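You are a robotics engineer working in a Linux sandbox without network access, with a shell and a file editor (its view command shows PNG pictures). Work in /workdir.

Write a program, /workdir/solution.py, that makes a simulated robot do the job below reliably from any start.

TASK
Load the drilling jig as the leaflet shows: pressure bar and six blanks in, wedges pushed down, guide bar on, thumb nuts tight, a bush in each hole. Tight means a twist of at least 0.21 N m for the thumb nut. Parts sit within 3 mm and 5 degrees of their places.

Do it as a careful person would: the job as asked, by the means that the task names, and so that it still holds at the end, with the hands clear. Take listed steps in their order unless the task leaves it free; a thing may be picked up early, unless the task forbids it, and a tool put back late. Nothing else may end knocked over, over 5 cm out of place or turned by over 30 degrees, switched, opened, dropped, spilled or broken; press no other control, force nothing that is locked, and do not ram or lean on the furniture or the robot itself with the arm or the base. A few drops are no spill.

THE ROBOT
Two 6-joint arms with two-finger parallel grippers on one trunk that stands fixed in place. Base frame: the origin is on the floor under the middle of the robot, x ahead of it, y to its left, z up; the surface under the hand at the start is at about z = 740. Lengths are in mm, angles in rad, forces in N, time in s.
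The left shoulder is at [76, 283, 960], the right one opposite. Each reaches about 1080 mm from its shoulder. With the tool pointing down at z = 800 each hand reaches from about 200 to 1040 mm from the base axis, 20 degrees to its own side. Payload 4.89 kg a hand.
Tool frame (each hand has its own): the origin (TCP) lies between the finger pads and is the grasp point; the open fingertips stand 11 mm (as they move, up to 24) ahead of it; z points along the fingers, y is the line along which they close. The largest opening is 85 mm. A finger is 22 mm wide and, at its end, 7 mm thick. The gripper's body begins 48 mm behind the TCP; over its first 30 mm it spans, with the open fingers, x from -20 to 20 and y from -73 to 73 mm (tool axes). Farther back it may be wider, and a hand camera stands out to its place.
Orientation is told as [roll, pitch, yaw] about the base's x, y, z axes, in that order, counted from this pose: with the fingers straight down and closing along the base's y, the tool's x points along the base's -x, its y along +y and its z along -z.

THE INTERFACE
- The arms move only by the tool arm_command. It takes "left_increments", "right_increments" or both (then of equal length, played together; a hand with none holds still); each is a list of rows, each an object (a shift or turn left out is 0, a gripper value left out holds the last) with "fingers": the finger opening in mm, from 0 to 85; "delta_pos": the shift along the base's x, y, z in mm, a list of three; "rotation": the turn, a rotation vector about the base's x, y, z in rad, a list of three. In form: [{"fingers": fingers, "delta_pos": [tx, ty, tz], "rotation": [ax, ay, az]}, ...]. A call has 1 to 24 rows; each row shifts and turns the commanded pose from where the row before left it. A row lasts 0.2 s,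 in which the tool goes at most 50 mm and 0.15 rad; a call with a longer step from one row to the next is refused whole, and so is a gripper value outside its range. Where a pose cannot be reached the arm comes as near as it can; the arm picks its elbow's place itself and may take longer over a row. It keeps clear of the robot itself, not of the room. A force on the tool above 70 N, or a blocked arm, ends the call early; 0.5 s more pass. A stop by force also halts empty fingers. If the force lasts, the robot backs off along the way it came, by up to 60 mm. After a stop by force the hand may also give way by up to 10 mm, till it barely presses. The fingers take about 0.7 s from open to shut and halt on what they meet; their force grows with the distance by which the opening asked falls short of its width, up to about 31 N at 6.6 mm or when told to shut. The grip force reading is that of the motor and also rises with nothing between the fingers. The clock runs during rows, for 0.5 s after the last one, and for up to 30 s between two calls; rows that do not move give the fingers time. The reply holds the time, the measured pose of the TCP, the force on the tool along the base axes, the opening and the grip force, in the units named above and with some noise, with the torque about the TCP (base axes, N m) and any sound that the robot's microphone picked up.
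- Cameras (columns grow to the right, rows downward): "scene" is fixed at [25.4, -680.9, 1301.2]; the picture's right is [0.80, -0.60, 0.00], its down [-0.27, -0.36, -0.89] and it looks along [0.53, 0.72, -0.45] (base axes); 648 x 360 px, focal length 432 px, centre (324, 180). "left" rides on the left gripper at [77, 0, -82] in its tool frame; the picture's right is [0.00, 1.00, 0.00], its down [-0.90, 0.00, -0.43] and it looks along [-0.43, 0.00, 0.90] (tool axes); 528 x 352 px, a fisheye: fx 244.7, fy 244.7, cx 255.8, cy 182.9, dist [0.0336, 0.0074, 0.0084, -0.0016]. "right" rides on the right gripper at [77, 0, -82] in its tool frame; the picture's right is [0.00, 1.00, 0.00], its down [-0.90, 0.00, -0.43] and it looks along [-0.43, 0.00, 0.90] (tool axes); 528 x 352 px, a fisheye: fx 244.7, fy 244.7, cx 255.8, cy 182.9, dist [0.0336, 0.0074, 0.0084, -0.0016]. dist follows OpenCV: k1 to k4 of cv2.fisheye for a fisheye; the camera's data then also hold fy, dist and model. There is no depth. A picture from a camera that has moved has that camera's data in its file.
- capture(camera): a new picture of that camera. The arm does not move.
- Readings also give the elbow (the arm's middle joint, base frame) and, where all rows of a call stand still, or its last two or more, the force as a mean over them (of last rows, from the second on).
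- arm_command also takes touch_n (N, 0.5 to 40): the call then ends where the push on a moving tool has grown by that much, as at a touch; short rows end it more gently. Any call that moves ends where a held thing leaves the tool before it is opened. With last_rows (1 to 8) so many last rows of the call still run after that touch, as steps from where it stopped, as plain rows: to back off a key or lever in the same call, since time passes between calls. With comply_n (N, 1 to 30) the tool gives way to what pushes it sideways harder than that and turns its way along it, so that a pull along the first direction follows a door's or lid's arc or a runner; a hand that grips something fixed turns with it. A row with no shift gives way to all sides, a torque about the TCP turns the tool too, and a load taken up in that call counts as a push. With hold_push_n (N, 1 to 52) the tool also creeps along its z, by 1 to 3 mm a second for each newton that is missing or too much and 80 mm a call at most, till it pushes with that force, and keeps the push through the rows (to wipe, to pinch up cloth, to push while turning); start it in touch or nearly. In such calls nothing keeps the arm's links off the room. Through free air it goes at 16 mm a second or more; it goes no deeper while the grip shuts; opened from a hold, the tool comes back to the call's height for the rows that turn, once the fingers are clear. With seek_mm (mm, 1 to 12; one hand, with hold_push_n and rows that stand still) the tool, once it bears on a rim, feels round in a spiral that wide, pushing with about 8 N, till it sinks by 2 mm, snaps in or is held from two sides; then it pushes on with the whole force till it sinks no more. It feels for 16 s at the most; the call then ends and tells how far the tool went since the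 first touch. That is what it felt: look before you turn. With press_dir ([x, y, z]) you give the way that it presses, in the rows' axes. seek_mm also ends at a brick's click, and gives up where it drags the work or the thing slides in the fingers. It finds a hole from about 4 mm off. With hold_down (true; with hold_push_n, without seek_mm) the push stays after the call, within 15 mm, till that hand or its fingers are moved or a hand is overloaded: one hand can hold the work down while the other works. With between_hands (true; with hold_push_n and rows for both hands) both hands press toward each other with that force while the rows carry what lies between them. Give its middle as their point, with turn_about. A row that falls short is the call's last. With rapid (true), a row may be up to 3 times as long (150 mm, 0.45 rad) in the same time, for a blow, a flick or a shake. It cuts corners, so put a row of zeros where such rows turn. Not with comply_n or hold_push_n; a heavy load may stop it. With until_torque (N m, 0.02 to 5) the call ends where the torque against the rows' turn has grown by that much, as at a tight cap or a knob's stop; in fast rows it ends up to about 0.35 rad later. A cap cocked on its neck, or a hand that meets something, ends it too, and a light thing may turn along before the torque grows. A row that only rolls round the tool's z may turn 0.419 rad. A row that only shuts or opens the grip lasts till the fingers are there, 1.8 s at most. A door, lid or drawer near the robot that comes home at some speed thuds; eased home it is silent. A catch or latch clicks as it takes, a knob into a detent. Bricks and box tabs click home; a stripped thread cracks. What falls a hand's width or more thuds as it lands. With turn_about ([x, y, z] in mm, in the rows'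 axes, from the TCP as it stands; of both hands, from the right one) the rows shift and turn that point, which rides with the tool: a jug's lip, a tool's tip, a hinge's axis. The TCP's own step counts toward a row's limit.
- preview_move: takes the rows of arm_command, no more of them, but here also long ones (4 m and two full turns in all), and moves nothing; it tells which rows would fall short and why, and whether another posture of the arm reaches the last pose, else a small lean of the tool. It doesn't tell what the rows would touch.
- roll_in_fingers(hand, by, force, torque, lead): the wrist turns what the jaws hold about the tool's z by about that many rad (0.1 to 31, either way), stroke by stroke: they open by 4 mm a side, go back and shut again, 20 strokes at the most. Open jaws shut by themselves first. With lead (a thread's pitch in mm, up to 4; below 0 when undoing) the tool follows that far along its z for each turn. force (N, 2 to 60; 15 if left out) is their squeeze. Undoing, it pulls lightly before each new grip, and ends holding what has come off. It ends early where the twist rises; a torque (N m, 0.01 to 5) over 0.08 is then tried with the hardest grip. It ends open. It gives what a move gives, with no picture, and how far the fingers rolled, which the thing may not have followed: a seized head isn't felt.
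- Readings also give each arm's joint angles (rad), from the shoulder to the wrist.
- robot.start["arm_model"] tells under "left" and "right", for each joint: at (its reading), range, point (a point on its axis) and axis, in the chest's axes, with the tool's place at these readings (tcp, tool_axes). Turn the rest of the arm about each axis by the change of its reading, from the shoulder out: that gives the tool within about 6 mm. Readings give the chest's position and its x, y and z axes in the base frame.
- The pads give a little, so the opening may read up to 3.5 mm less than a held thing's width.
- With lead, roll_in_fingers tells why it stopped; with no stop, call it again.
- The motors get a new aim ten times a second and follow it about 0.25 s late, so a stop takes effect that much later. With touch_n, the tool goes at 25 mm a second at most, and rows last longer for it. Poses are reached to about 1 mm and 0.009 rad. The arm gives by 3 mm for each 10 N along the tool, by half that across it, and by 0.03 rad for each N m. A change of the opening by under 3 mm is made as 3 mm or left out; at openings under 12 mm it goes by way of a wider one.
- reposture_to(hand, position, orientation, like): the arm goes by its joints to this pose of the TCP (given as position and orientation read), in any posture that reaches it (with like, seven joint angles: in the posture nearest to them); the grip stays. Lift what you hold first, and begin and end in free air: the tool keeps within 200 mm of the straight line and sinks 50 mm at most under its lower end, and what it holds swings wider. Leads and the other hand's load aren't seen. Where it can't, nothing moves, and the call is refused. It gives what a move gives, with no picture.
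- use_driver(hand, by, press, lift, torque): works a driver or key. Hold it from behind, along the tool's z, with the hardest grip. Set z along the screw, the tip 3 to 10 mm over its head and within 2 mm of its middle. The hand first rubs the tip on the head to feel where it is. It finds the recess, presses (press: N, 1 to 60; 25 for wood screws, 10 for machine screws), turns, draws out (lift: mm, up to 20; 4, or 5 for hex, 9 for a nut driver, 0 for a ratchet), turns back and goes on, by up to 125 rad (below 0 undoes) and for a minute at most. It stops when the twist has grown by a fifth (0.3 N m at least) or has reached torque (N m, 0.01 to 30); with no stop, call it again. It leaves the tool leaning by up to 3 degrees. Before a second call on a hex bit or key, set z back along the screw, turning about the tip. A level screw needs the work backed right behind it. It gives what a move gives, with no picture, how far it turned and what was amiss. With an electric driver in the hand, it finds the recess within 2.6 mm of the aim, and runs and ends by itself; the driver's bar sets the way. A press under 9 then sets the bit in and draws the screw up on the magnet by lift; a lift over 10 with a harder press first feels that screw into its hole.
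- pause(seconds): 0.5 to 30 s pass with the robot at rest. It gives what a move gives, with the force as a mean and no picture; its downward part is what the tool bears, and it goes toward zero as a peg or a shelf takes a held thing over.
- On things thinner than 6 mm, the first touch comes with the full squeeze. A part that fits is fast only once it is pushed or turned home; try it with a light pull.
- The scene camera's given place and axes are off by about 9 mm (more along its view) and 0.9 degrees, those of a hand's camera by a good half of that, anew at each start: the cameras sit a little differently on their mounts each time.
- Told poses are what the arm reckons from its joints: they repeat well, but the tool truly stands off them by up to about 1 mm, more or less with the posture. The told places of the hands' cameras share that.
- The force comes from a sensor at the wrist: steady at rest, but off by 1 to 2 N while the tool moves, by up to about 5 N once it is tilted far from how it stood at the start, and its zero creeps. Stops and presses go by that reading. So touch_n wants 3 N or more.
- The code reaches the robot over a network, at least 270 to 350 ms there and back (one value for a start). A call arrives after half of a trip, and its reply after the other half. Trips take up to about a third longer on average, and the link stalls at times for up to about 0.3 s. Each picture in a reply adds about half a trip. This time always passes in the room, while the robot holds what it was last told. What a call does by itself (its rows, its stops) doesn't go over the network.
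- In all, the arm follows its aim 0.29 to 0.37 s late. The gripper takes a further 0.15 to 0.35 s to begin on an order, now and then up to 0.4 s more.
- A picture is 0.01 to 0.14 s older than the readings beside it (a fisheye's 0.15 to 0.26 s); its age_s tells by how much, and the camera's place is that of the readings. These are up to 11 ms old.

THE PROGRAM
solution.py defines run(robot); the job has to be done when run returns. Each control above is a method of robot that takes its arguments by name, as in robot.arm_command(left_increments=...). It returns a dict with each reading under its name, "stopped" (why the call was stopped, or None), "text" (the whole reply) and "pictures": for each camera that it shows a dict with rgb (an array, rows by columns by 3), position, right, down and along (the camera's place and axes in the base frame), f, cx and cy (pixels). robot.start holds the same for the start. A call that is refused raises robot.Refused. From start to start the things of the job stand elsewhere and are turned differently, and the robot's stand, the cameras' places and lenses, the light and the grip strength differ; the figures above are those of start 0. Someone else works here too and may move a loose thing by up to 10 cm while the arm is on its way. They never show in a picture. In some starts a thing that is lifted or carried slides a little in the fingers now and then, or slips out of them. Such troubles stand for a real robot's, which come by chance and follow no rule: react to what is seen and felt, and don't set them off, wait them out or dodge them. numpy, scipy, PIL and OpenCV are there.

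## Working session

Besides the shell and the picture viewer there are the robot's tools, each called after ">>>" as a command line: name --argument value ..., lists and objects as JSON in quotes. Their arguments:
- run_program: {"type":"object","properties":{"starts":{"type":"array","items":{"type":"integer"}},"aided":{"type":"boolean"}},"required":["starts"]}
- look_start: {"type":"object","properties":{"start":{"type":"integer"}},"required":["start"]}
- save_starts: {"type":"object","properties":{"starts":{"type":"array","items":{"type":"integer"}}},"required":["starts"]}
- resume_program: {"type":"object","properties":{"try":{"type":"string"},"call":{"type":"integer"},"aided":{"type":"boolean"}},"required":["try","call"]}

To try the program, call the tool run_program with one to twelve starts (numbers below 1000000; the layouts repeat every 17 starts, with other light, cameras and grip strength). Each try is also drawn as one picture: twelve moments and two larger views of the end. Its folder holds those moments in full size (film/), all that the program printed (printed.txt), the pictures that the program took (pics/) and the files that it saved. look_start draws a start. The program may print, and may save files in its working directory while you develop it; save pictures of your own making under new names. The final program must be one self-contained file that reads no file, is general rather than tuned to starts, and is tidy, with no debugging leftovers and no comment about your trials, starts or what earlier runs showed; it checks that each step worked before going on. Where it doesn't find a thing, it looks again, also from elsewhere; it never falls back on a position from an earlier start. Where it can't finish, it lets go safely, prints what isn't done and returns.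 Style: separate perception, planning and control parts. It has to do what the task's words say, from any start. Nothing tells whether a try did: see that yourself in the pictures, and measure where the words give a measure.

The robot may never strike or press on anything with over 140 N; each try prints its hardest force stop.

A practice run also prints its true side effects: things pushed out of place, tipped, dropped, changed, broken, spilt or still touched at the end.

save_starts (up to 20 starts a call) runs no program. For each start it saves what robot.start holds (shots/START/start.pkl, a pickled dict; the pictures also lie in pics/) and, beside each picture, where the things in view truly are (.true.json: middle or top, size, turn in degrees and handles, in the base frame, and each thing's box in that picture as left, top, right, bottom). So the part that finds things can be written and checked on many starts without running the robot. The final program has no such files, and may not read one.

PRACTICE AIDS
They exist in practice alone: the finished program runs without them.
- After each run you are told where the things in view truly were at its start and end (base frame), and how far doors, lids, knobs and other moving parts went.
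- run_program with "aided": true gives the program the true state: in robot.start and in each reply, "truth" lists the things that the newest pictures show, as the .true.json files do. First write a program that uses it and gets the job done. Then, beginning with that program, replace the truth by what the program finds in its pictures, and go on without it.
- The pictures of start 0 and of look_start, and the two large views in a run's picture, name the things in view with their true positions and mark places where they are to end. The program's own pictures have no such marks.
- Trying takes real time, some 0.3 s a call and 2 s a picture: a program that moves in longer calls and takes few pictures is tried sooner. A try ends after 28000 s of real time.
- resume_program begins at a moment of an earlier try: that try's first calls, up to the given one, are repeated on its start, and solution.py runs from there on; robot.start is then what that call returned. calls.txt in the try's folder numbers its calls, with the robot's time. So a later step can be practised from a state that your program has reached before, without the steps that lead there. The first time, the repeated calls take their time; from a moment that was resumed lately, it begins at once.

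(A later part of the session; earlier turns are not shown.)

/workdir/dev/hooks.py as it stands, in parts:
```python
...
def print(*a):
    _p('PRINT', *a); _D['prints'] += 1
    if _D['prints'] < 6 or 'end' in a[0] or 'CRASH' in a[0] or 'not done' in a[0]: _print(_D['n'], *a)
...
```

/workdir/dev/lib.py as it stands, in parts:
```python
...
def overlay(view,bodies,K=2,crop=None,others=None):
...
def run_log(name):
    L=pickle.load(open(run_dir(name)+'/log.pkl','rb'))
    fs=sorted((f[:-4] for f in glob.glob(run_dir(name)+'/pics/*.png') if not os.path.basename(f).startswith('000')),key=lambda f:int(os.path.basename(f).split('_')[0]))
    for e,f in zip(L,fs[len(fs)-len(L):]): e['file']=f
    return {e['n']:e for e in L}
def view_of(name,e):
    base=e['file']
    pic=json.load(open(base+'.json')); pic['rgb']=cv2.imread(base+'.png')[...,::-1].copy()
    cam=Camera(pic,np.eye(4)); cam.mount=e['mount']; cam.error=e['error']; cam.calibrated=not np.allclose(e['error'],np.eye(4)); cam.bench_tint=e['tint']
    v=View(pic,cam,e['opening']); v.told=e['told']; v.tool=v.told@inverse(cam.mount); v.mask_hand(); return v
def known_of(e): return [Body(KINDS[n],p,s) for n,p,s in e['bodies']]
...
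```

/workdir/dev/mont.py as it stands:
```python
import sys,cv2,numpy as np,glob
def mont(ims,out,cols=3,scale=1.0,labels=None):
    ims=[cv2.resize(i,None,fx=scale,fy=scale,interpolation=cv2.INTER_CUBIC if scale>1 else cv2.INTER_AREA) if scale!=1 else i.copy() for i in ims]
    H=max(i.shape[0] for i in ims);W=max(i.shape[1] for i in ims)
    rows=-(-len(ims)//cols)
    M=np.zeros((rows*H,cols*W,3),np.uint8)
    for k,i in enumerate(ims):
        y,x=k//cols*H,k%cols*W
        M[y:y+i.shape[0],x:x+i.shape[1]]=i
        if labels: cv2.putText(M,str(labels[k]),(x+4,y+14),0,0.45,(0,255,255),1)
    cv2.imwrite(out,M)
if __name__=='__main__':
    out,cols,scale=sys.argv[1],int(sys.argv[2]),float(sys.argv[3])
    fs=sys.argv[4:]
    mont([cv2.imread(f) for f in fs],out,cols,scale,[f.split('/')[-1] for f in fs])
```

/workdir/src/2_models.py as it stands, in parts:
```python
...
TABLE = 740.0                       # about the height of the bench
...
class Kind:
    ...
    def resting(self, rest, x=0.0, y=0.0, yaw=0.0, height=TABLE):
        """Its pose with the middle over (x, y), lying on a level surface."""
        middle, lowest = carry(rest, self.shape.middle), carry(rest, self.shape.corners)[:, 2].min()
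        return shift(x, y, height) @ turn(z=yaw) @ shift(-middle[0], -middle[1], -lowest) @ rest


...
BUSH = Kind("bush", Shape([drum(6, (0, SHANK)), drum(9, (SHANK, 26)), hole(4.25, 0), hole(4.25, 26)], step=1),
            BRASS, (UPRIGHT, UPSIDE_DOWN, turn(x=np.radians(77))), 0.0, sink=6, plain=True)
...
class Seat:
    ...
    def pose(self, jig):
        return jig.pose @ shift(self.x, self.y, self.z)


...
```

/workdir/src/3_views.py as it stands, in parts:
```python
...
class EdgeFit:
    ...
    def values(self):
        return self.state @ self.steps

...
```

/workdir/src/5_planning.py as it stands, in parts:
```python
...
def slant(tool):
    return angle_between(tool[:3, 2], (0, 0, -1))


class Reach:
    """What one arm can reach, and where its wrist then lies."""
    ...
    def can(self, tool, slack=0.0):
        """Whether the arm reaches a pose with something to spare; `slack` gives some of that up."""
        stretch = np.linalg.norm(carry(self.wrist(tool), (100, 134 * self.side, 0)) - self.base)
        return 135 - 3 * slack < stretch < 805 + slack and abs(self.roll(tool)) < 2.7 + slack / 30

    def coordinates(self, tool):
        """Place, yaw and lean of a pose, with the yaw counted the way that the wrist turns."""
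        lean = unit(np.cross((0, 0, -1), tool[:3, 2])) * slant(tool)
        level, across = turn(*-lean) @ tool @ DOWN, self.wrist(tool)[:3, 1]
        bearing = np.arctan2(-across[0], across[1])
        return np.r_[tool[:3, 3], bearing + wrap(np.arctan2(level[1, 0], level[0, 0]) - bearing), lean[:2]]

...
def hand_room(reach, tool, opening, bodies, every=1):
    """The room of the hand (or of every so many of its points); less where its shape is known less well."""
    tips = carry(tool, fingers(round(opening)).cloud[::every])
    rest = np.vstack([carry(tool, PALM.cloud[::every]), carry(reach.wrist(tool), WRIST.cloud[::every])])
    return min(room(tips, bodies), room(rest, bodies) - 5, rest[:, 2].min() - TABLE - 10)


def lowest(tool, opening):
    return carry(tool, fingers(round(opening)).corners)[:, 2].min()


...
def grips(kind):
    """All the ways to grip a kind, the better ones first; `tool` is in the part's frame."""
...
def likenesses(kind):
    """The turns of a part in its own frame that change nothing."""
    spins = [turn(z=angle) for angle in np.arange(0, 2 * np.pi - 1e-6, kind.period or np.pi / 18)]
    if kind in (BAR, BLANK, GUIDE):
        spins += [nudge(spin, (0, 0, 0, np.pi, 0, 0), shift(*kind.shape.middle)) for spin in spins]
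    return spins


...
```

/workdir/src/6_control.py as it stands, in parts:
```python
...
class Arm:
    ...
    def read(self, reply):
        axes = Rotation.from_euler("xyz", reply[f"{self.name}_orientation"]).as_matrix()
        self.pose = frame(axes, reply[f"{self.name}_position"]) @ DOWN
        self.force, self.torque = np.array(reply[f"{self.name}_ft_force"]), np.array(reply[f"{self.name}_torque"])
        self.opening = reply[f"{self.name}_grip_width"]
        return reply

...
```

>>> run_program --starts '[44,53,56,41,45,46]' --aided true

```text
start 44: the program ran to its end; ended at 164 s after 57 calls; force stops 0; side effects: none; picture: runs/032_start44/film.png
truly, at the start (base frame, mm): pressure bar middle [537.0, 9.0, 765.0], turned -90.0 degrees; guide bar middle [463.0, -41.0, 748.0], turned -88.0 degrees; slat blank middle [493.0, 292.0, 806.0], turned -91.0 degrees; slat blank middle [541.0, 291.0, 806.0], turned -91.0 degrees; slat blank middle [589.0, 290.0, 806.0], turned -91.0 degrees; slat blank middle [637.0, 289.0, 806.0], turned -91.0 degrees; slat blank middle [587.0, 234.0, 806.0], turned -91.0 degrees; slat blank middle [635.0, 233.0, 806.0], turned -91.0 degrees; clamping wedge middle [491.0, 236.0, 786.0], turned -91.0 degrees; clamping wedge middle [539.0, 235.0, 786.0], turned -91.0 degrees; drill bush middle [645.0, -188.0, 753.0], turned -32.0 degrees; drill bush middle [810.0, -335.0, 753.0], turned -68.0 degrees; drill bush middle [815.0, -163.0, 753.0], turned 162.0 degrees; drill bush middle [697.0, -85.0, 748.0], turned 85.0 degrees; drill bush middle [708.0, 29.0, 753.0], turned -37.0 degrees; drill bush middle [718.0, -187.0, 753.0], turned -160.0 degrees
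truly, at the end (base frame, mm): pressure bar middle [537.0, 9.0, 765.0], turned -90.0 degrees; guide bar middle [463.0, -41.0, 748.0], turned -88.0 degrees; slat blank middle [493.0, 292.0, 806.0], turned -91.0 degrees; slat blank middle [541.0, 291.0, 806.0], turned -91.0 degrees; slat blank middle [589.0, 290.0, 806.0], turned -91.0 degrees; slat blank middle [637.0, 289.0, 806.0], turned -91.0 degrees; slat blank middle [587.0, 234.0, 806.0], turned -91.0 degrees; slat blank middle [635.0, 233.0, 806.0], turned -91.0 degrees; clamping wedge middle [491.0, 236.0, 786.0], turned -91.0 degrees; clamping wedge middle [539.0, 235.0, 786.0], turned -91.0 degrees; drill bush middle [645.0, -188.0, 753.0], turned -32.0 degrees; drill bush middle [810.0, -335.0, 753.0], turned -68.0 degrees; drill bush middle [815.0, -163.0, 753.0], turned 162.0 degrees; drill bush middle [697.0, -85.0, 748.0], turned 85.0 degrees; drill bush middle [620.0, -480.0, 753.0], turned -47.0 degrees; drill bush middle [718.0, -187.0, 753.0], turned -160.0 degrees
55 trouble: there is no room to grip the bush
55 trouble: there is no room to grip the bush
55 trouble: there is no room to grip the bush
55 trouble: there is no room to grip the bush
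55 trouble: there is no room to grip the bush
57 not done: room made, pressure bar in place, blank in place, blank in place, blank in place, blank in place, blank in place, blank in place, pressure bar against the blanks, wedge in place, wedge in place, wedge pushed down, wedge pushed down, wedge pushed down, wedge pushed down, guide bar in place, thumb nut in place, thumb nut in place, bush in place, bush in place, bush in place, bush in place, bush in place, bush in place, last look
57 end; cpu 91 seated 0

start 53: the program ran to its end; ended at 1153 s after 351 calls; force stops 0; side effects: none; picture: runs/032_start53/film.png
truly, at the start (base frame, mm): pressure bar middle [542.0, -80.0, 765.0], turned 41.0 degrees; guide bar middle [628.0, -287.0, 748.0], turned 178.0 degrees; slat blank middle [536.0, 120.0, 806.0], turned -61.0 degrees; slat blank middle [578.0, 143.0, 806.0], turned -61.0 degrees; slat blank middle [620.0, 167.0, 806.0], turned -61.0 degrees; slat blank middle [661.0, 190.0, 806.0], turned -61.0 degrees; slat blank middle [647.0, 118.0, 806.0], turned -61.0 degrees; slat blank middle [689.0, 141.0, 806.0], turned -61.0 degrees; clamping wedge middle [563.0, 71.0, 786.0], turned -61.0 degrees; clamping wedge middle [605.0, 94.0, 786.0], turned -61.0 degrees; drill bush middle [518.0, -218.0, 753.0], turned 158.0 degrees; drill bush middle [420.0, -360.0, 753.0], turned 153.0 degrees; drill bush middle [806.0, -524.0, 753.0], turned 44.0 degrees; drill bush middle [846.0, -205.0, 753.0], turned 27.0 degrees; drill bush middle [564.0, -392.0, 753.0], turned 63.0 degrees; drill bush middle [550.0, -463.0, 753.0], turned 161.0 degrees
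truly, at the end (base frame, mm): pressure bar middle [717.0, -80.0, 785.0], turned 90.0 degrees; guide bar middle [738.0, -79.0, 888.0], turned -90.0 degrees; slat blank middle [738.0, -131.0, 820.0], turned -90.0 degrees; slat blank middle [738.0, -165.0, 820.0], turned -90.0 degrees; slat blank middle [738.0, -63.0, 820.0], turned -90.0 degrees; slat blank middle [738.0, 5.0, 820.0], turned -90.0 degrees; slat blank middle [738.0, -29.0, 820.0], turned -90.0 degrees; slat blank middle [738.0, -97.0, 820.0], turned -90.0 degrees; clamping wedge middle [703.0, -131.0, 806.0], turned -90.0 degrees; clamping wedge middle [703.0, -29.0, 806.0], turned -90.0 degrees; drill bush middle [738.0, 6.0, 894.0], turned -143.0 degrees; drill bush middle [738.0, -28.0, 894.0], turned -146.0 degrees; drill bush middle [739.0, -165.0, 894.0], turned -32.0 degrees; drill bush middle [739.0, -131.0, 894.0], turned 27.0 degrees; drill bush middle [738.0, -96.0, 894.0], turned 124.0 degrees; drill bush middle [738.0, -62.0, 894.0], turned 132.0 degrees
351 end; cpu 100 seated 18

start 56: the program ran to its end; ended at 1534 s after 532 calls; force stops 0; side effects: none; picture: runs/032_start56/film.png
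truly, at the start (base frame, mm): pressure bar middle [409.0, -104.0, 765.0], turned 174.0 degrees; guide bar middle [672.0, -249.0, 748.0], turned 2.0 degrees; slat blank middle [625.0, 289.0, 806.0], turned -117.0 degrees; slat blank middle [668.0, 267.0, 806.0], turned -117.0 degrees; slat blank middle [710.0, 245.0, 806.0], turned -117.0 degrees; slat blank middle [753.0, 223.0, 806.0], turned -117.0 degrees; slat blank middle [685.0, 195.0, 806.0], turned -117.0 degrees; slat blank middle [727.0, 173.0, 806.0], turned -117.0 degrees; clamping wedge middle [599.0, 239.0, 786.0], turned -117.0 degrees; clamping wedge middle [642.0, 217.0, 786.0], turned -117.0 degrees; drill bush middle [807.0, -91.0, 753.0], turned 173.0 degrees; drill bush middle [671.0, -413.0, 753.0], turned -92.0 degrees; drill bush middle [459.0, -234.0, 753.0], turned 174.0 degrees; drill bush middle [567.0, -125.0, 753.0], turned 55.0 degrees; drill bush middle [758.0, -182.0, 753.0], turned 86.0 degrees; drill bush middle [786.0, 65.0, 753.0], turned -56.0 degrees
truly, at the end (base frame, mm): pressure bar middle [667.0, -29.0, 785.0], turned -90.0 degrees; guide bar middle [689.0, -31.0, 888.0], turned 90.0 degrees; slat blank middle [688.0, 55.0, 820.0], turned -90.0 degrees; slat blank middle [688.0, 21.0, 820.0], turned -90.0 degrees; slat blank middle [688.0, -47.0, 820.0], turned -90.0 degrees; slat blank middle [688.0, -115.0, 820.0], turned -90.0 degrees; slat blank middle [688.0, -13.0, 820.0], turned -90.0 degrees; slat blank middle [688.0, -81.0, 820.0], turned -90.0 degrees; clamping wedge middle [653.0, -81.0, 806.0], turned -90.0 degrees; clamping wedge middle [653.0, 21.0, 806.0], turned -90.0 degrees; drill bush middle [689.0, -48.0, 894.0], turned -127.0 degrees; drill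 bush middle [689.0, -116.0, 894.0], turned -61.0 degrees; drill bush middle [689.0, -82.0, 894.0], turned -120.0 degrees; drill bush middle [689.0, 20.0, 894.0], turned 145.0 degrees; drill bush middle [688.0, 54.0, 894.0], turned 136.0 degrees; drill bush middle [689.0, -14.0, 894.0], turned -35.0 degrees
354 trouble: the left arm did not arrive: stopped in row 5 (left hand): the held thing left the tool; the commanded pose is now the measured one
490 trouble: the bush does not go in
532 end; cpu 123 seated 18

start 41: the program ran to its end; ended at 1212 s after 372 calls; force stops 0; side effects: none; picture: runs/032_start41/film.png
truly, at the start (base frame, mm): pressure bar middle [464.0, 7.0, 765.0], turned -168.0 degrees; guide bar middle [623.0, -232.0, 748.0], turned -11.0 degrees; slat blank middle [511.0, 267.0, 806.0], turned -81.0 degrees; slat blank middle [558.0, 275.0, 806.0], turned -81.0 degrees; slat blank middle [605.0, 282.0, 806.0], turned -81.0 degrees; slat blank middle [653.0, 289.0, 806.0], turned -81.0 degrees; slat blank middle [614.0, 227.0, 806.0], turned -81.0 degrees; slat blank middle [661.0, 234.0, 806.0], turned -81.0 degrees; clamping wedge middle [519.0, 212.0, 786.0], turned -81.0 degrees; clamping wedge middle [567.0, 219.0, 786.0], turned -81.0 degrees; drill bush middle [765.0, 5.0, 753.0], turned 144.0 degrees; drill bush middle [506.0, -344.0, 753.0], turned 173.0 degrees; drill bush middle [802.0, -45.0, 753.0], turned -95.0 degrees; drill bush middle [600.0, -381.0, 753.0], turned 55.0 degrees; drill bush middle [867.0, -306.0, 753.0], turned -142.0 degrees; drill bush middle [579.0, -324.0, 753.0], turned -145.0 degrees
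truly, at the end (base frame, mm): pressure bar middle [667.0, -31.0, 785.0], turned -90.0 degrees; guide bar middle [689.0, -30.0, 888.0], turned 90.0 degrees; slat blank middle [688.0, -115.0, 820.0], turned -90.0 degrees; slat blank middle [688.0, -81.0, 820.0], turned -90.0 degrees; slat blank middle [688.0, -13.0, 820.0], turned -90.0 degrees; slat blank middle [688.0, 55.0, 820.0], turned -90.0 degrees; slat blank middle [688.0, -47.0, 820.0], turned -90.0 degrees; slat blank middle [688.0, 21.0, 820.0], turned -90.0 degrees; clamping wedge middle [653.0, -82.0, 806.0], turned -90.0 degrees; clamping wedge middle [653.0, 20.0, 806.0], turned -90.0 degrees; drill bush middle [689.0, 54.0, 894.0], turned 124.0 degrees; drill bush middle [689.0, 21.0, 894.0], turned -127.0 degrees; drill bush middle [689.0, -13.0, 894.0], turned -35.0 degrees; drill bush middle [689.0, -48.0, 894.0], turned 144.0 degrees; drill bush middle [689.0, -115.0, 894.0], turned -52.0 degrees; drill bush middle [689.0, -82.0, 894.0], turned -35.0 degrees
372 end; cpu 100 seated 18

start 45: the program ran to its end; ended at 634 s after 252 calls; force stops 0; side effects: none; picture: runs/032_start45/film.png
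truly, at the start (base frame, mm): pressure bar middle [452.0, 140.0, 765.0], turned -70.0 degrees; guide bar middle [678.0, -190.0, 748.0], turned 0.0 degrees; slat blank middle [619.0, 286.0, 806.0], turned -79.0 degrees; slat blank middle [666.0, 295.0, 806.0], turned -79.0 degrees; slat blank middle [713.0, 304.0, 806.0], turned -79.0 degrees; slat blank middle [761.0, 313.0, 806.0], turned -79.0 degrees; slat blank middle [724.0, 249.0, 806.0], turned -79.0 degrees; slat blank middle [771.0, 258.0, 806.0], turned -79.0 degrees; clamping wedge middle [630.0, 231.0, 786.0], turned -79.0 degrees; clamping wedge middle [677.0, 240.0, 786.0], turned -79.0 degrees; drill bush middle [569.0, -434.0, 753.0], turned 49.0 degrees; drill bush middle [445.0, -267.0, 753.0], turned 5.0 degrees; drill bush middle [477.0, -90.0, 753.0], turned -61.0 degrees; drill bush middle [809.0, -127.0, 753.0], turned 29.0 degrees; drill bush middle [535.0, -302.0, 753.0], turned 131.0 degrees; drill bush middle [403.0, -172.0, 753.0], turned -19.0 degrees
truly, at the end (base frame, mm): pressure bar middle [667.0, 21.0, 785.0], turned -90.0 degrees; guide bar middle [687.0, 20.0, 888.0], turned 90.0 degrees; slat blank middle [688.0, -65.0, 820.0], turned -90.0 degrees; slat blank middle [688.0, 3.0, 820.0], turned -90.0 degrees; slat blank middle [688.0, 37.0, 820.0], turned -90.0 degrees; slat blank middle [688.0, 71.0, 820.0], turned -90.0 degrees; slat blank middle [688.0, -31.0, 820.0], turned -90.0 degrees; slat blank middle [688.0, 105.0, 820.0], turned -90.0 degrees; clamping wedge middle [653.0, -32.0, 806.0], turned -90.0 degrees; clamping wedge middle [653.0, 71.0, 806.0], turned -90.0 degrees; drill bush middle [569.0, -434.0, 753.0], turned 49.0 degrees; drill bush middle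 [445.0, -267.0, 753.0], turned 5.0 degrees; drill bush middle [477.0, -90.0, 753.0], turned -61.0 degrees; drill bush middle [809.0, -127.0, 753.0], turned 29.0 degrees; drill bush middle [535.0, -302.0, 753.0], turned 131.0 degrees; drill bush middle [403.0, -172.0, 753.0], turned -19.0 degrees
225 trouble: the right arm did not arrive: stopped in row 6 (right hand): the held thing left the tool; the commanded pose is now the measured one
250 trouble: there is no room to grip the guide bar
250 trouble: there is no room to grip the guide bar
250 trouble: there is no room to grip the guide bar
250 trouble: there is no room to grip the guide bar
252 not done: guide bar in place, thumb nut in place, thumb nut in place, bush in place, bush in place, bush in place, bush in place, bush in place, bush in place, last look
252 end; cpu 97 seated 9

start 46: the program ran to its end; ended at 1348 s after 403 calls; force stops 0; side effects: none; picture: runs/032_start46/film.png
truly, at the start (base frame, mm): pressure bar middle [452.0, 56.0, 765.0], turned -123.0 degrees; guide bar middle [457.0, -221.0, 748.0], turned 0.0 degrees; slat blank middle [551.0, 290.0, 806.0], turned -95.0 degrees; slat blank middle [599.0, 286.0, 806.0], turned -95.0 degrees; slat blank middle [646.0, 282.0, 806.0], turned -95.0 degrees; slat blank middle [694.0, 278.0, 806.0], turned -95.0 degrees; slat blank middle [642.0, 226.0, 806.0], turned -95.0 degrees; slat blank middle [690.0, 222.0, 806.0], turned -95.0 degrees; clamping wedge middle [546.0, 234.0, 786.0], turned -95.0 degrees; clamping wedge middle [594.0, 230.0, 786.0], turned -95.0 degrees; drill bush middle [721.0, -241.0, 753.0], turned 63.0 degrees; drill bush middle [467.0, -69.0, 753.0], turned 57.0 degrees; drill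 bush middle [503.0, -312.0, 753.0], turned 86.0 degrees; drill bush middle [820.0, -101.0, 753.0], turned -1.0 degrees; drill bush middle [775.0, -115.0, 753.0], turned 72.0 degrees; drill bush middle [788.0, -214.0, 753.0], turned 35.0 degrees
truly, at the end (base frame, mm): pressure bar middle [667.0, -30.0, 785.0], turned -90.0 degrees; guide bar middle [688.0, -31.0, 888.0], turned 90.0 degrees; slat blank middle [688.0, -81.0, 820.0], turned -90.0 degrees; slat blank middle [688.0, 55.0, 820.0], turned -90.0 degrees; slat blank middle [688.0, 21.0, 820.0], turned -90.0 degrees; slat blank middle [688.0, -13.0, 820.0], turned -90.0 degrees; slat blank middle [688.0, -47.0, 820.0], turned -90.0 degrees; slat blank middle [688.0, -115.0, 820.0], turned -90.0 degrees; clamping wedge middle [653.0, -82.0, 806.0], turned -90.0 degrees; clamping wedge middle [653.0, 20.0, 806.0], turned -90.0 degrees; drill bush middle [688.0, -82.0, 894.0], turned 43.0 degrees; drill bush middle [689.0, 55.0, 894.0], turned 38.0 degrees; drill bush middle [688.0, -14.0, 894.0], turned 136.0 degrees; drill bush middle [688.0, -48.0, 894.0], turned 48.0 degrees; drill bush middle [689.0, 21.0, 894.0], turned -39.0 degrees; drill bush middle [688.0, -116.0, 894.0], turned 134.0 degrees
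348 trouble: the right arm did not arrive: stopped in row 9 (right hand): the held thing left the tool; the commanded pose is now the measured one
403 end; cpu 108 seated 18
```

```bash
cd /workdir; for r in 45 56 46; do echo "== $r"; grep -n -m1 "held thing left" -B9 -A12 runs/032_start$r/log.txt | cut -c1-190 | cut -d: -f2- ; done; echo == 44; sed -n 8,30p runs/032_start44/log.txt | cut -c1-190
```

```text
== 45
92-[205 526s]    press True tip 844.9 F[-2.5  2.  22.9]
93-[206 529s] PLAN guide bar 0 right seat from [ 678.6 -189.9  748. ] cost 1.4 0.4 0.4 yaw -0>90 slant 0>0 open 44 40
94-[209 536s]    fit1 guide bar 0.96 d[ 0.1 -0.7  0. ] r[0.  0.  0.1] err[ 0.6 -0.6  0. ] tilt0
95-[211 544s]    feel False rest[ 0.1  0.5 -0.6] rot[-0.2 -0.1  0.2] F[ 1.6 -0.4  0.7] w44.5
96-[215 553s]    held guide bar 0.85 w30.0 F[ 0.8  0.1 -1.9] T[-15.  13.   1.]  err[ 0.3 -0.1  0.1] tilt0
97-[215 553s]    jig 0.42 [688.8  19.4 739.7] -89.9
98-[220 563s]    gave [689.7  20.  900.1] -90.1 F[-0.4 -0.8  3.2] T[38. -2. -2.]
99-[223 571s]    gave [689.4  19.5 899.6] -90.3 F[0.  1.3 0.8] T[5. 0. 1.]
100-[224 573s]    feel True rest[ 0.5  0.8 15.8] rot[0.8 0.1 0.1] F[ 2.   0.  -0.7] w30.0
[225 575s]    ! arm_command stopped in row 6 (right hand): the held thing left the tool; the commanded pose is now the measured one []
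 the right arm did not arrive: stopped in row 6 (right hand): the held thing left the tool; the commanded pose is now the measured one
103-[233 590s] found guide bar 
104-[250 621s] found guide bar 0.41[746.  29.]z0
105-[250 621s]    foreign False [746.5  29.1 755. ]
 there is no room to grip the guide bar
 there is no room to grip the guide bar
 there is no room to grip the guide bar
 there is no room to grip the guide bar
 guide bar in place, thumb nut in place, thumb nut in place, bush in place, bush in place, bush in place, bush in place, bush in place, bush in place, last look
111-[252 634s] PRINT end; cpu 97 seated 9
== 56
180-[337 1134s]    fit1 guide bar 0.80 d[-0.   0.1 -0.2] r[ 0.  0. -0.] err[1.  0.1 0.6] tilt0
181-[339 1139s]    feel True rest[ 0.3  0.3 13.1] rot[ 0.1  0.  -0.1] F[0.  1.  0.4] w17.6
182-[341 1143s]    feel True rest[-0.2  1.  13.1] rot[-0.1 -0.2 -0.3] F[-0.3  1.7  1.1] w17.6
183-[343 1148s]    feel True rest[-1.   0.9  3.4] rot[ 0.1 -0.1 -0.1] F[-0.4  1.5  1.2] w17.6
184-[346 1152s]    fit1 guide bar 0.90 d[-0.8  0.2 -0.2] r[ 0.  0. -0.] err[0.2 0.3 0.4] tilt0
185-[346 1152s]    fit1 bush 0.86 d[ 0.2 -0.1  0.1] r[ 0.  -0.1  0. ] err[0.5 0.2 0. ] tilt0
186-[346 1152s] PLAN bush -17 left seat from [787.5  64.3 753. ] cost 0.0 0.2 0.4 yaw -140>-120 slant 0>0 open 32 28
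187-[350 1165s]    fit1 bush 0.71 d[-0.9 -0.1  0. ] r[0. 0. 0.] err[ 0.5 -0.8  0. ] tilt0
188-[352 1169s]    feel False rest[ 0.3  1.  -0.5] rot[-0.1  0.1 -0.3] F[ 0.2 -0.4  0.4] w32.0
[354 1172s]    ! arm_command stopped in row 5 (left hand): the held thing left the tool; the commanded pose is now the measured one []
 the left arm did not arrive: stopped in row 5 (left hand): the held thing left the tool; the commanded pose is now the measured one
191-[364 1196s] found bush 0.77[786.  63.]z1
192-[364 1196s]    foreign False [786.2  63.5 753. ]
193-[364 1196s] PLAN bush -17 left seat from [786.2  63.5 753. ] cost 0.0 0.2 0.4 yaw -150>-120 slant 0>0 open 32 28
194-[366 1201s]    fit1 bush 0.70 d[-0.4 -0.3  0. ] r[0. 0. 0.] err[-0.2 -0.9  0. ] tilt0
195-[368 1206s]    feel False rest[-0.2 -0.3 -0.8] rot[ 0.1 -0.1 -0.2] F[ 0.2 -0.1  0.6] w32.4
196-[372 1214s]    held bush 0.32 w17.9 F[-0.2  0.2 -0.2] T[-3. -3.  0.]  err[ 0.3 -0.9  0.6] tilt1
197-[372 1214s]    fit1 guide bar 0.76 d[-0.9 -0.9 -0.1] r[ 0.   0.  -0.1] err[-0.7 -0.6  0.2] tilt0
198-[374 1219s]    feel True rest[ 0.1 -0.5  4.3] rot[-0.2 -0.3 -0.2] F[-0.8 -0.1  1. ] w17.9
199-[377 1223s]    fit1 guide bar 0.79 d[ 0.3 -0.5 -0.5] r[ 0.  0. -0.] err[-0.4 -1.1 -0.2] tilt0
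200-[377 1223s]    fit1 bush 0.86 d[ 0.1 -0.3  0.3] r[ 0.1  0.1 -0. ] err[-0.2 -1.3 -0.5] tilt0
201-[377 1223s] PLAN bush 17 right seat from [808.2 -91.7 753. ] cost 0.0 0.1 0.3 yaw 50>50 slant 0>0 open 32 28
== 46
180-[331 1177s]    fit1 guide bar 0.93 d[ 0.3 -0.8 -0. ] r[-0.  0. -0.] err[ 0.4 -0.  -0.1] tilt0
181-[333 1182s]    feel True rest[ 0.3  0.2 15.5] rot[ 0.1 -0.1  0.1] F[-0.5  0.3 -0.1] w17.6
182-[335 1186s]    feel True rest[ 0.2  0.1 14.9] rot[ 0.1  0.2 -0. ] F[-0.2  0.4 -0.2] w17.6
183-[337 1191s]    feel True rest[-0.1  0.3  4.1] rot[-0.1 -0.1  0.2] F[0.  0.7 1. ] w17.6
184-[340 1196s]    fit1 guide bar 0.86 d[-0.5 -0.1  0. ] r[ 0. -0.  0.] err[-0.1 -0.1 -0.1] tilt0
185-[340 1196s]    fit1 bush 0.83 d[-0.  -0.3  0.3] r[0.1 0.1 0. ] err[-0.2 -0.4 -0.3] tilt0
186-[340 1196s] PLAN bush 85 right seat from [ 787.8 -213.4  753. ] cost 0.0 0.1 0.4 yaw 20>50 slant 0>0 open 32 28
187-[343 1204s]    fit1 bush 0.70 d[-0.1  0.5  0. ] r[0. 0. 0.] err[-0.4  1.1  0. ] tilt0
188-[345 1209s]    feel False rest[ 0.4 -1.1 -0.1] rot[ 0.1  0.  -0.1] F[-1.2 -0.2 -0.1] w32.5
[348 1216s]    ! arm_command stopped in row 9 (right hand): the held thing left the tool; the commanded pose is now the measured one ['heard: thud']
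 the right arm did not arrive: stopped in row 9 (right hand): the held thing left the tool; the commanded pose is now the measured one
191-[356 1232s] found bush 0.57[ 809. -149.]z0
192-[356 1232s]    foreign False [ 808.5 -148.5  748.7]
193-[356 1232s] PLAN bush  right put_aside from [ 808.5 -148.5  748.7] cost 0.8 0.1 0.1 yaw 46>45 slant 0>0 open 32 28
194-[358 1241s]    fit1 bush 0.56 d[-0.3 -0.3  0. ] r[ 0.  -0.8 -0.2] err[0.2 0.2 0.7] tilt77
195-[360 1246s]    feel False rest[-0.  -0.  -0.2] rot[ 0.   0.2 -0.1] F[ 0.  -0.2  0.6] w31.9
196-[364 1256s]    held bush 0.64 w17.9 F[ 0.   0.3 -0.5] T[-6. -1.  1.]  err[-0.4  0.   0.4] tilt77
197-[366 1262s]    feel True rest[-0.5 -0.1  4.2] rot[ 0.1 -0.1 -0.1] F[-0.5 -0.2  0.2] w17.9
198-[368 1266s] PLAN bush  right put_aside from [ 460.  -140.   748.7] cost 0.7 0.3 0.4 yaw 45>40 slant 32>45 open 32 28
199-[370 1271s]    fit1 bush 0.65 d[ 3.  -2.9  0. ] r[ 0.  -6.2  1.4] err[-0.   0.1  0.7] tilt77
200-[372 1276s]    feel False rest[ 0.4  0.  -0.1] rot[-0.  0.  0.] F[-0.4  0.6  1.7] w32.5
201-[376 1285s]    held bush 0.86 w17.6 F[ 1.3 -1.7 -2.3] T[  6.  32. -26.] SLID d[1.2 0.  0. ] r[0. 0. 0.] err[-0.1 -0.2  0.9] tilt1
== 44
[43 91s] found pressure bar 0.77[536.  10.]z1 0.34[547.  10.]z0 0.30[593. 419.]z0
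[43 91s] found guide bar 0.83[463. -41.]z1
[43 91s] found thumb nut 0.65[ 500. -250.]z1 0.58[ 469. -404.]z1
[43 91s] found bush 0.65[708.  29.]z1 0.58[ 645. -187.]z1 0.55[ 717. -186.]z1 0.52[ 814. -162.]z1 0.49[ 810. -335.]z1 0.32[696. -88.]z0
[43 91s] PLAN bush  right put_aside from [707.5  29.  753. ] cost 0.0 0.1 0.1 yaw -0>-10 slant 0>0 open 32 28
[45 126s]    fit1 bush 0.75 d[0.2 0.2 0. ] r[0. 0. 0.] err[-0.3  0.2  0. ] tilt0
[47 131s]    feel False rest[0.6 0.3 0.4] rot[-0.2 -0.1  0.3] F[0.4 0.5 0. ] w32.0
[51 141s]    held bush 0.53 w17.6 F[ 0.8  0.4 -0.3] T[-7. 12.  3.]  err[-0.5  1.  -0.8] tilt1
[53 147s]    feel True rest[-0.1 -0.1  3.8] rot[ 0.1 -0.  -0.2] F[1.  0.4 0.6] w17.6
[55 152s] PRINT trouble: there is no room to grip the bush
[55 152s] PRINT trouble: there is no room to grip the bush
[55 152s] PRINT trouble: there is no room to grip the bush
[55 152s] PRINT trouble: there is no room to grip the bush
[55 152s] PRINT trouble: there is no room to grip the bush
[57 164s] PRINT not done: room made, pressure bar in place, blank in place, blank in place, blank in place, blank in place, blank in place, blank in place, pressure bar against the blanks, w
[57 164s] PRINT end; cpu 91 seated 0
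```

```bash
cd /workdir; cat > /tmp/t.py <<'E'
exec(open('/workdir/dev/lib.py').read())
S=pickle.load(open('/workdir/runs/024_start36/start.pkl','rb'))
R={h:Reach(np.add(S['arm_model'][h]['point'][0],S['chest position'])) for h in('left','right')}
L=run_log('032_start44'); e=L[max(L)]; B=known_of(e); mount=e['mount']
p=[b for b in B if b.kind is BUSH and not b.upright][0]; O=[b for b in B if b is not p]
print(p.middle,p.pose[:3,2],[t for e in L.values() for t in e['truth'] if t['name']=='drill bush' and t['tilt']>10][:1])
ims=[]
for n,e2 in L.items():
    if e2['hand']=='right' and n>30:
        v=view_of('',e2); v.camera.error=e['error']; ims.append(overlay(v,[p],4,(np.array([697,-85,748]),30),O))
mont(ims,'/tmp/o.png',5,1.0,[str(i) for i in range(len(ims))])
for yaw in (85+90,85-90,85,-95):
  p.pose=BUSH.resting(BUSH.rests[2],697,-85,np.radians(yaw))
  best=[]
  for g in grips(BUSH):
    for l in likenesses(BUSH):
        tool=p.pose@l@g.tool
        if tool[2,2]<-0.6 and abs(tool[2,1])<0.24 and lowest(tool,g.width)>TABLE+1 and R['right'].can(tool) and hand_room(R['right'],tool,g.width+7,O,17)>-4:
            best.append((float(round(hand_room(R['right'],tool,g.width+7,O),1)),g.width,round(np.degrees(slant(tool))),round(np.degrees(R['right'].coordinates(tool)[3]))))
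  print(yaw,p.pose[:3,2],sorted(best)[::-1][:6])
E
python3 /tmp/t.py | cut -c1-400
```

```text
[695.6  -87.7  748.72] [-0.97  0.11  0.22] [{'name': 'drill bush', 'centre': [697.0, -85.0, 748.0], 'size': [18.0, 18.0, 26.0], 'yaw': 85.0, 'tilt': 77, 'foot_top_z': [735.0, 761.0]}]
175 [0.08 0.97 0.22] [(-9.6, 18, 0, 85), (-9.6, 18, 0, 85)]
-5 [-0.08 -0.97  0.22] [(-9.9, 18, 13, 85), (-9.9, 18, 13, 85), (-11.4, 26, 13, 175), (-11.4, 26, 13, 175)]
85 [ 0.97 -0.08  0.22] [(12.1, 18, 10, -7), (12.1, 18, 10, -7), (-3.0, 18, 0, -5), (-3.0, 18, 0, -5), (-5.0, 18, 16, 174), (-5.0, 18, 16, -6)]
-95 [-0.97  0.08  0.22] [(0.1, 18, 16, -4), (0.1, 18, 10, -3), (-0.1, 18, 10, -3), (-0.3, 18, 16, -4), (-2.9, 18, 13, -5), (-2.9, 18, 13, -5)]
```

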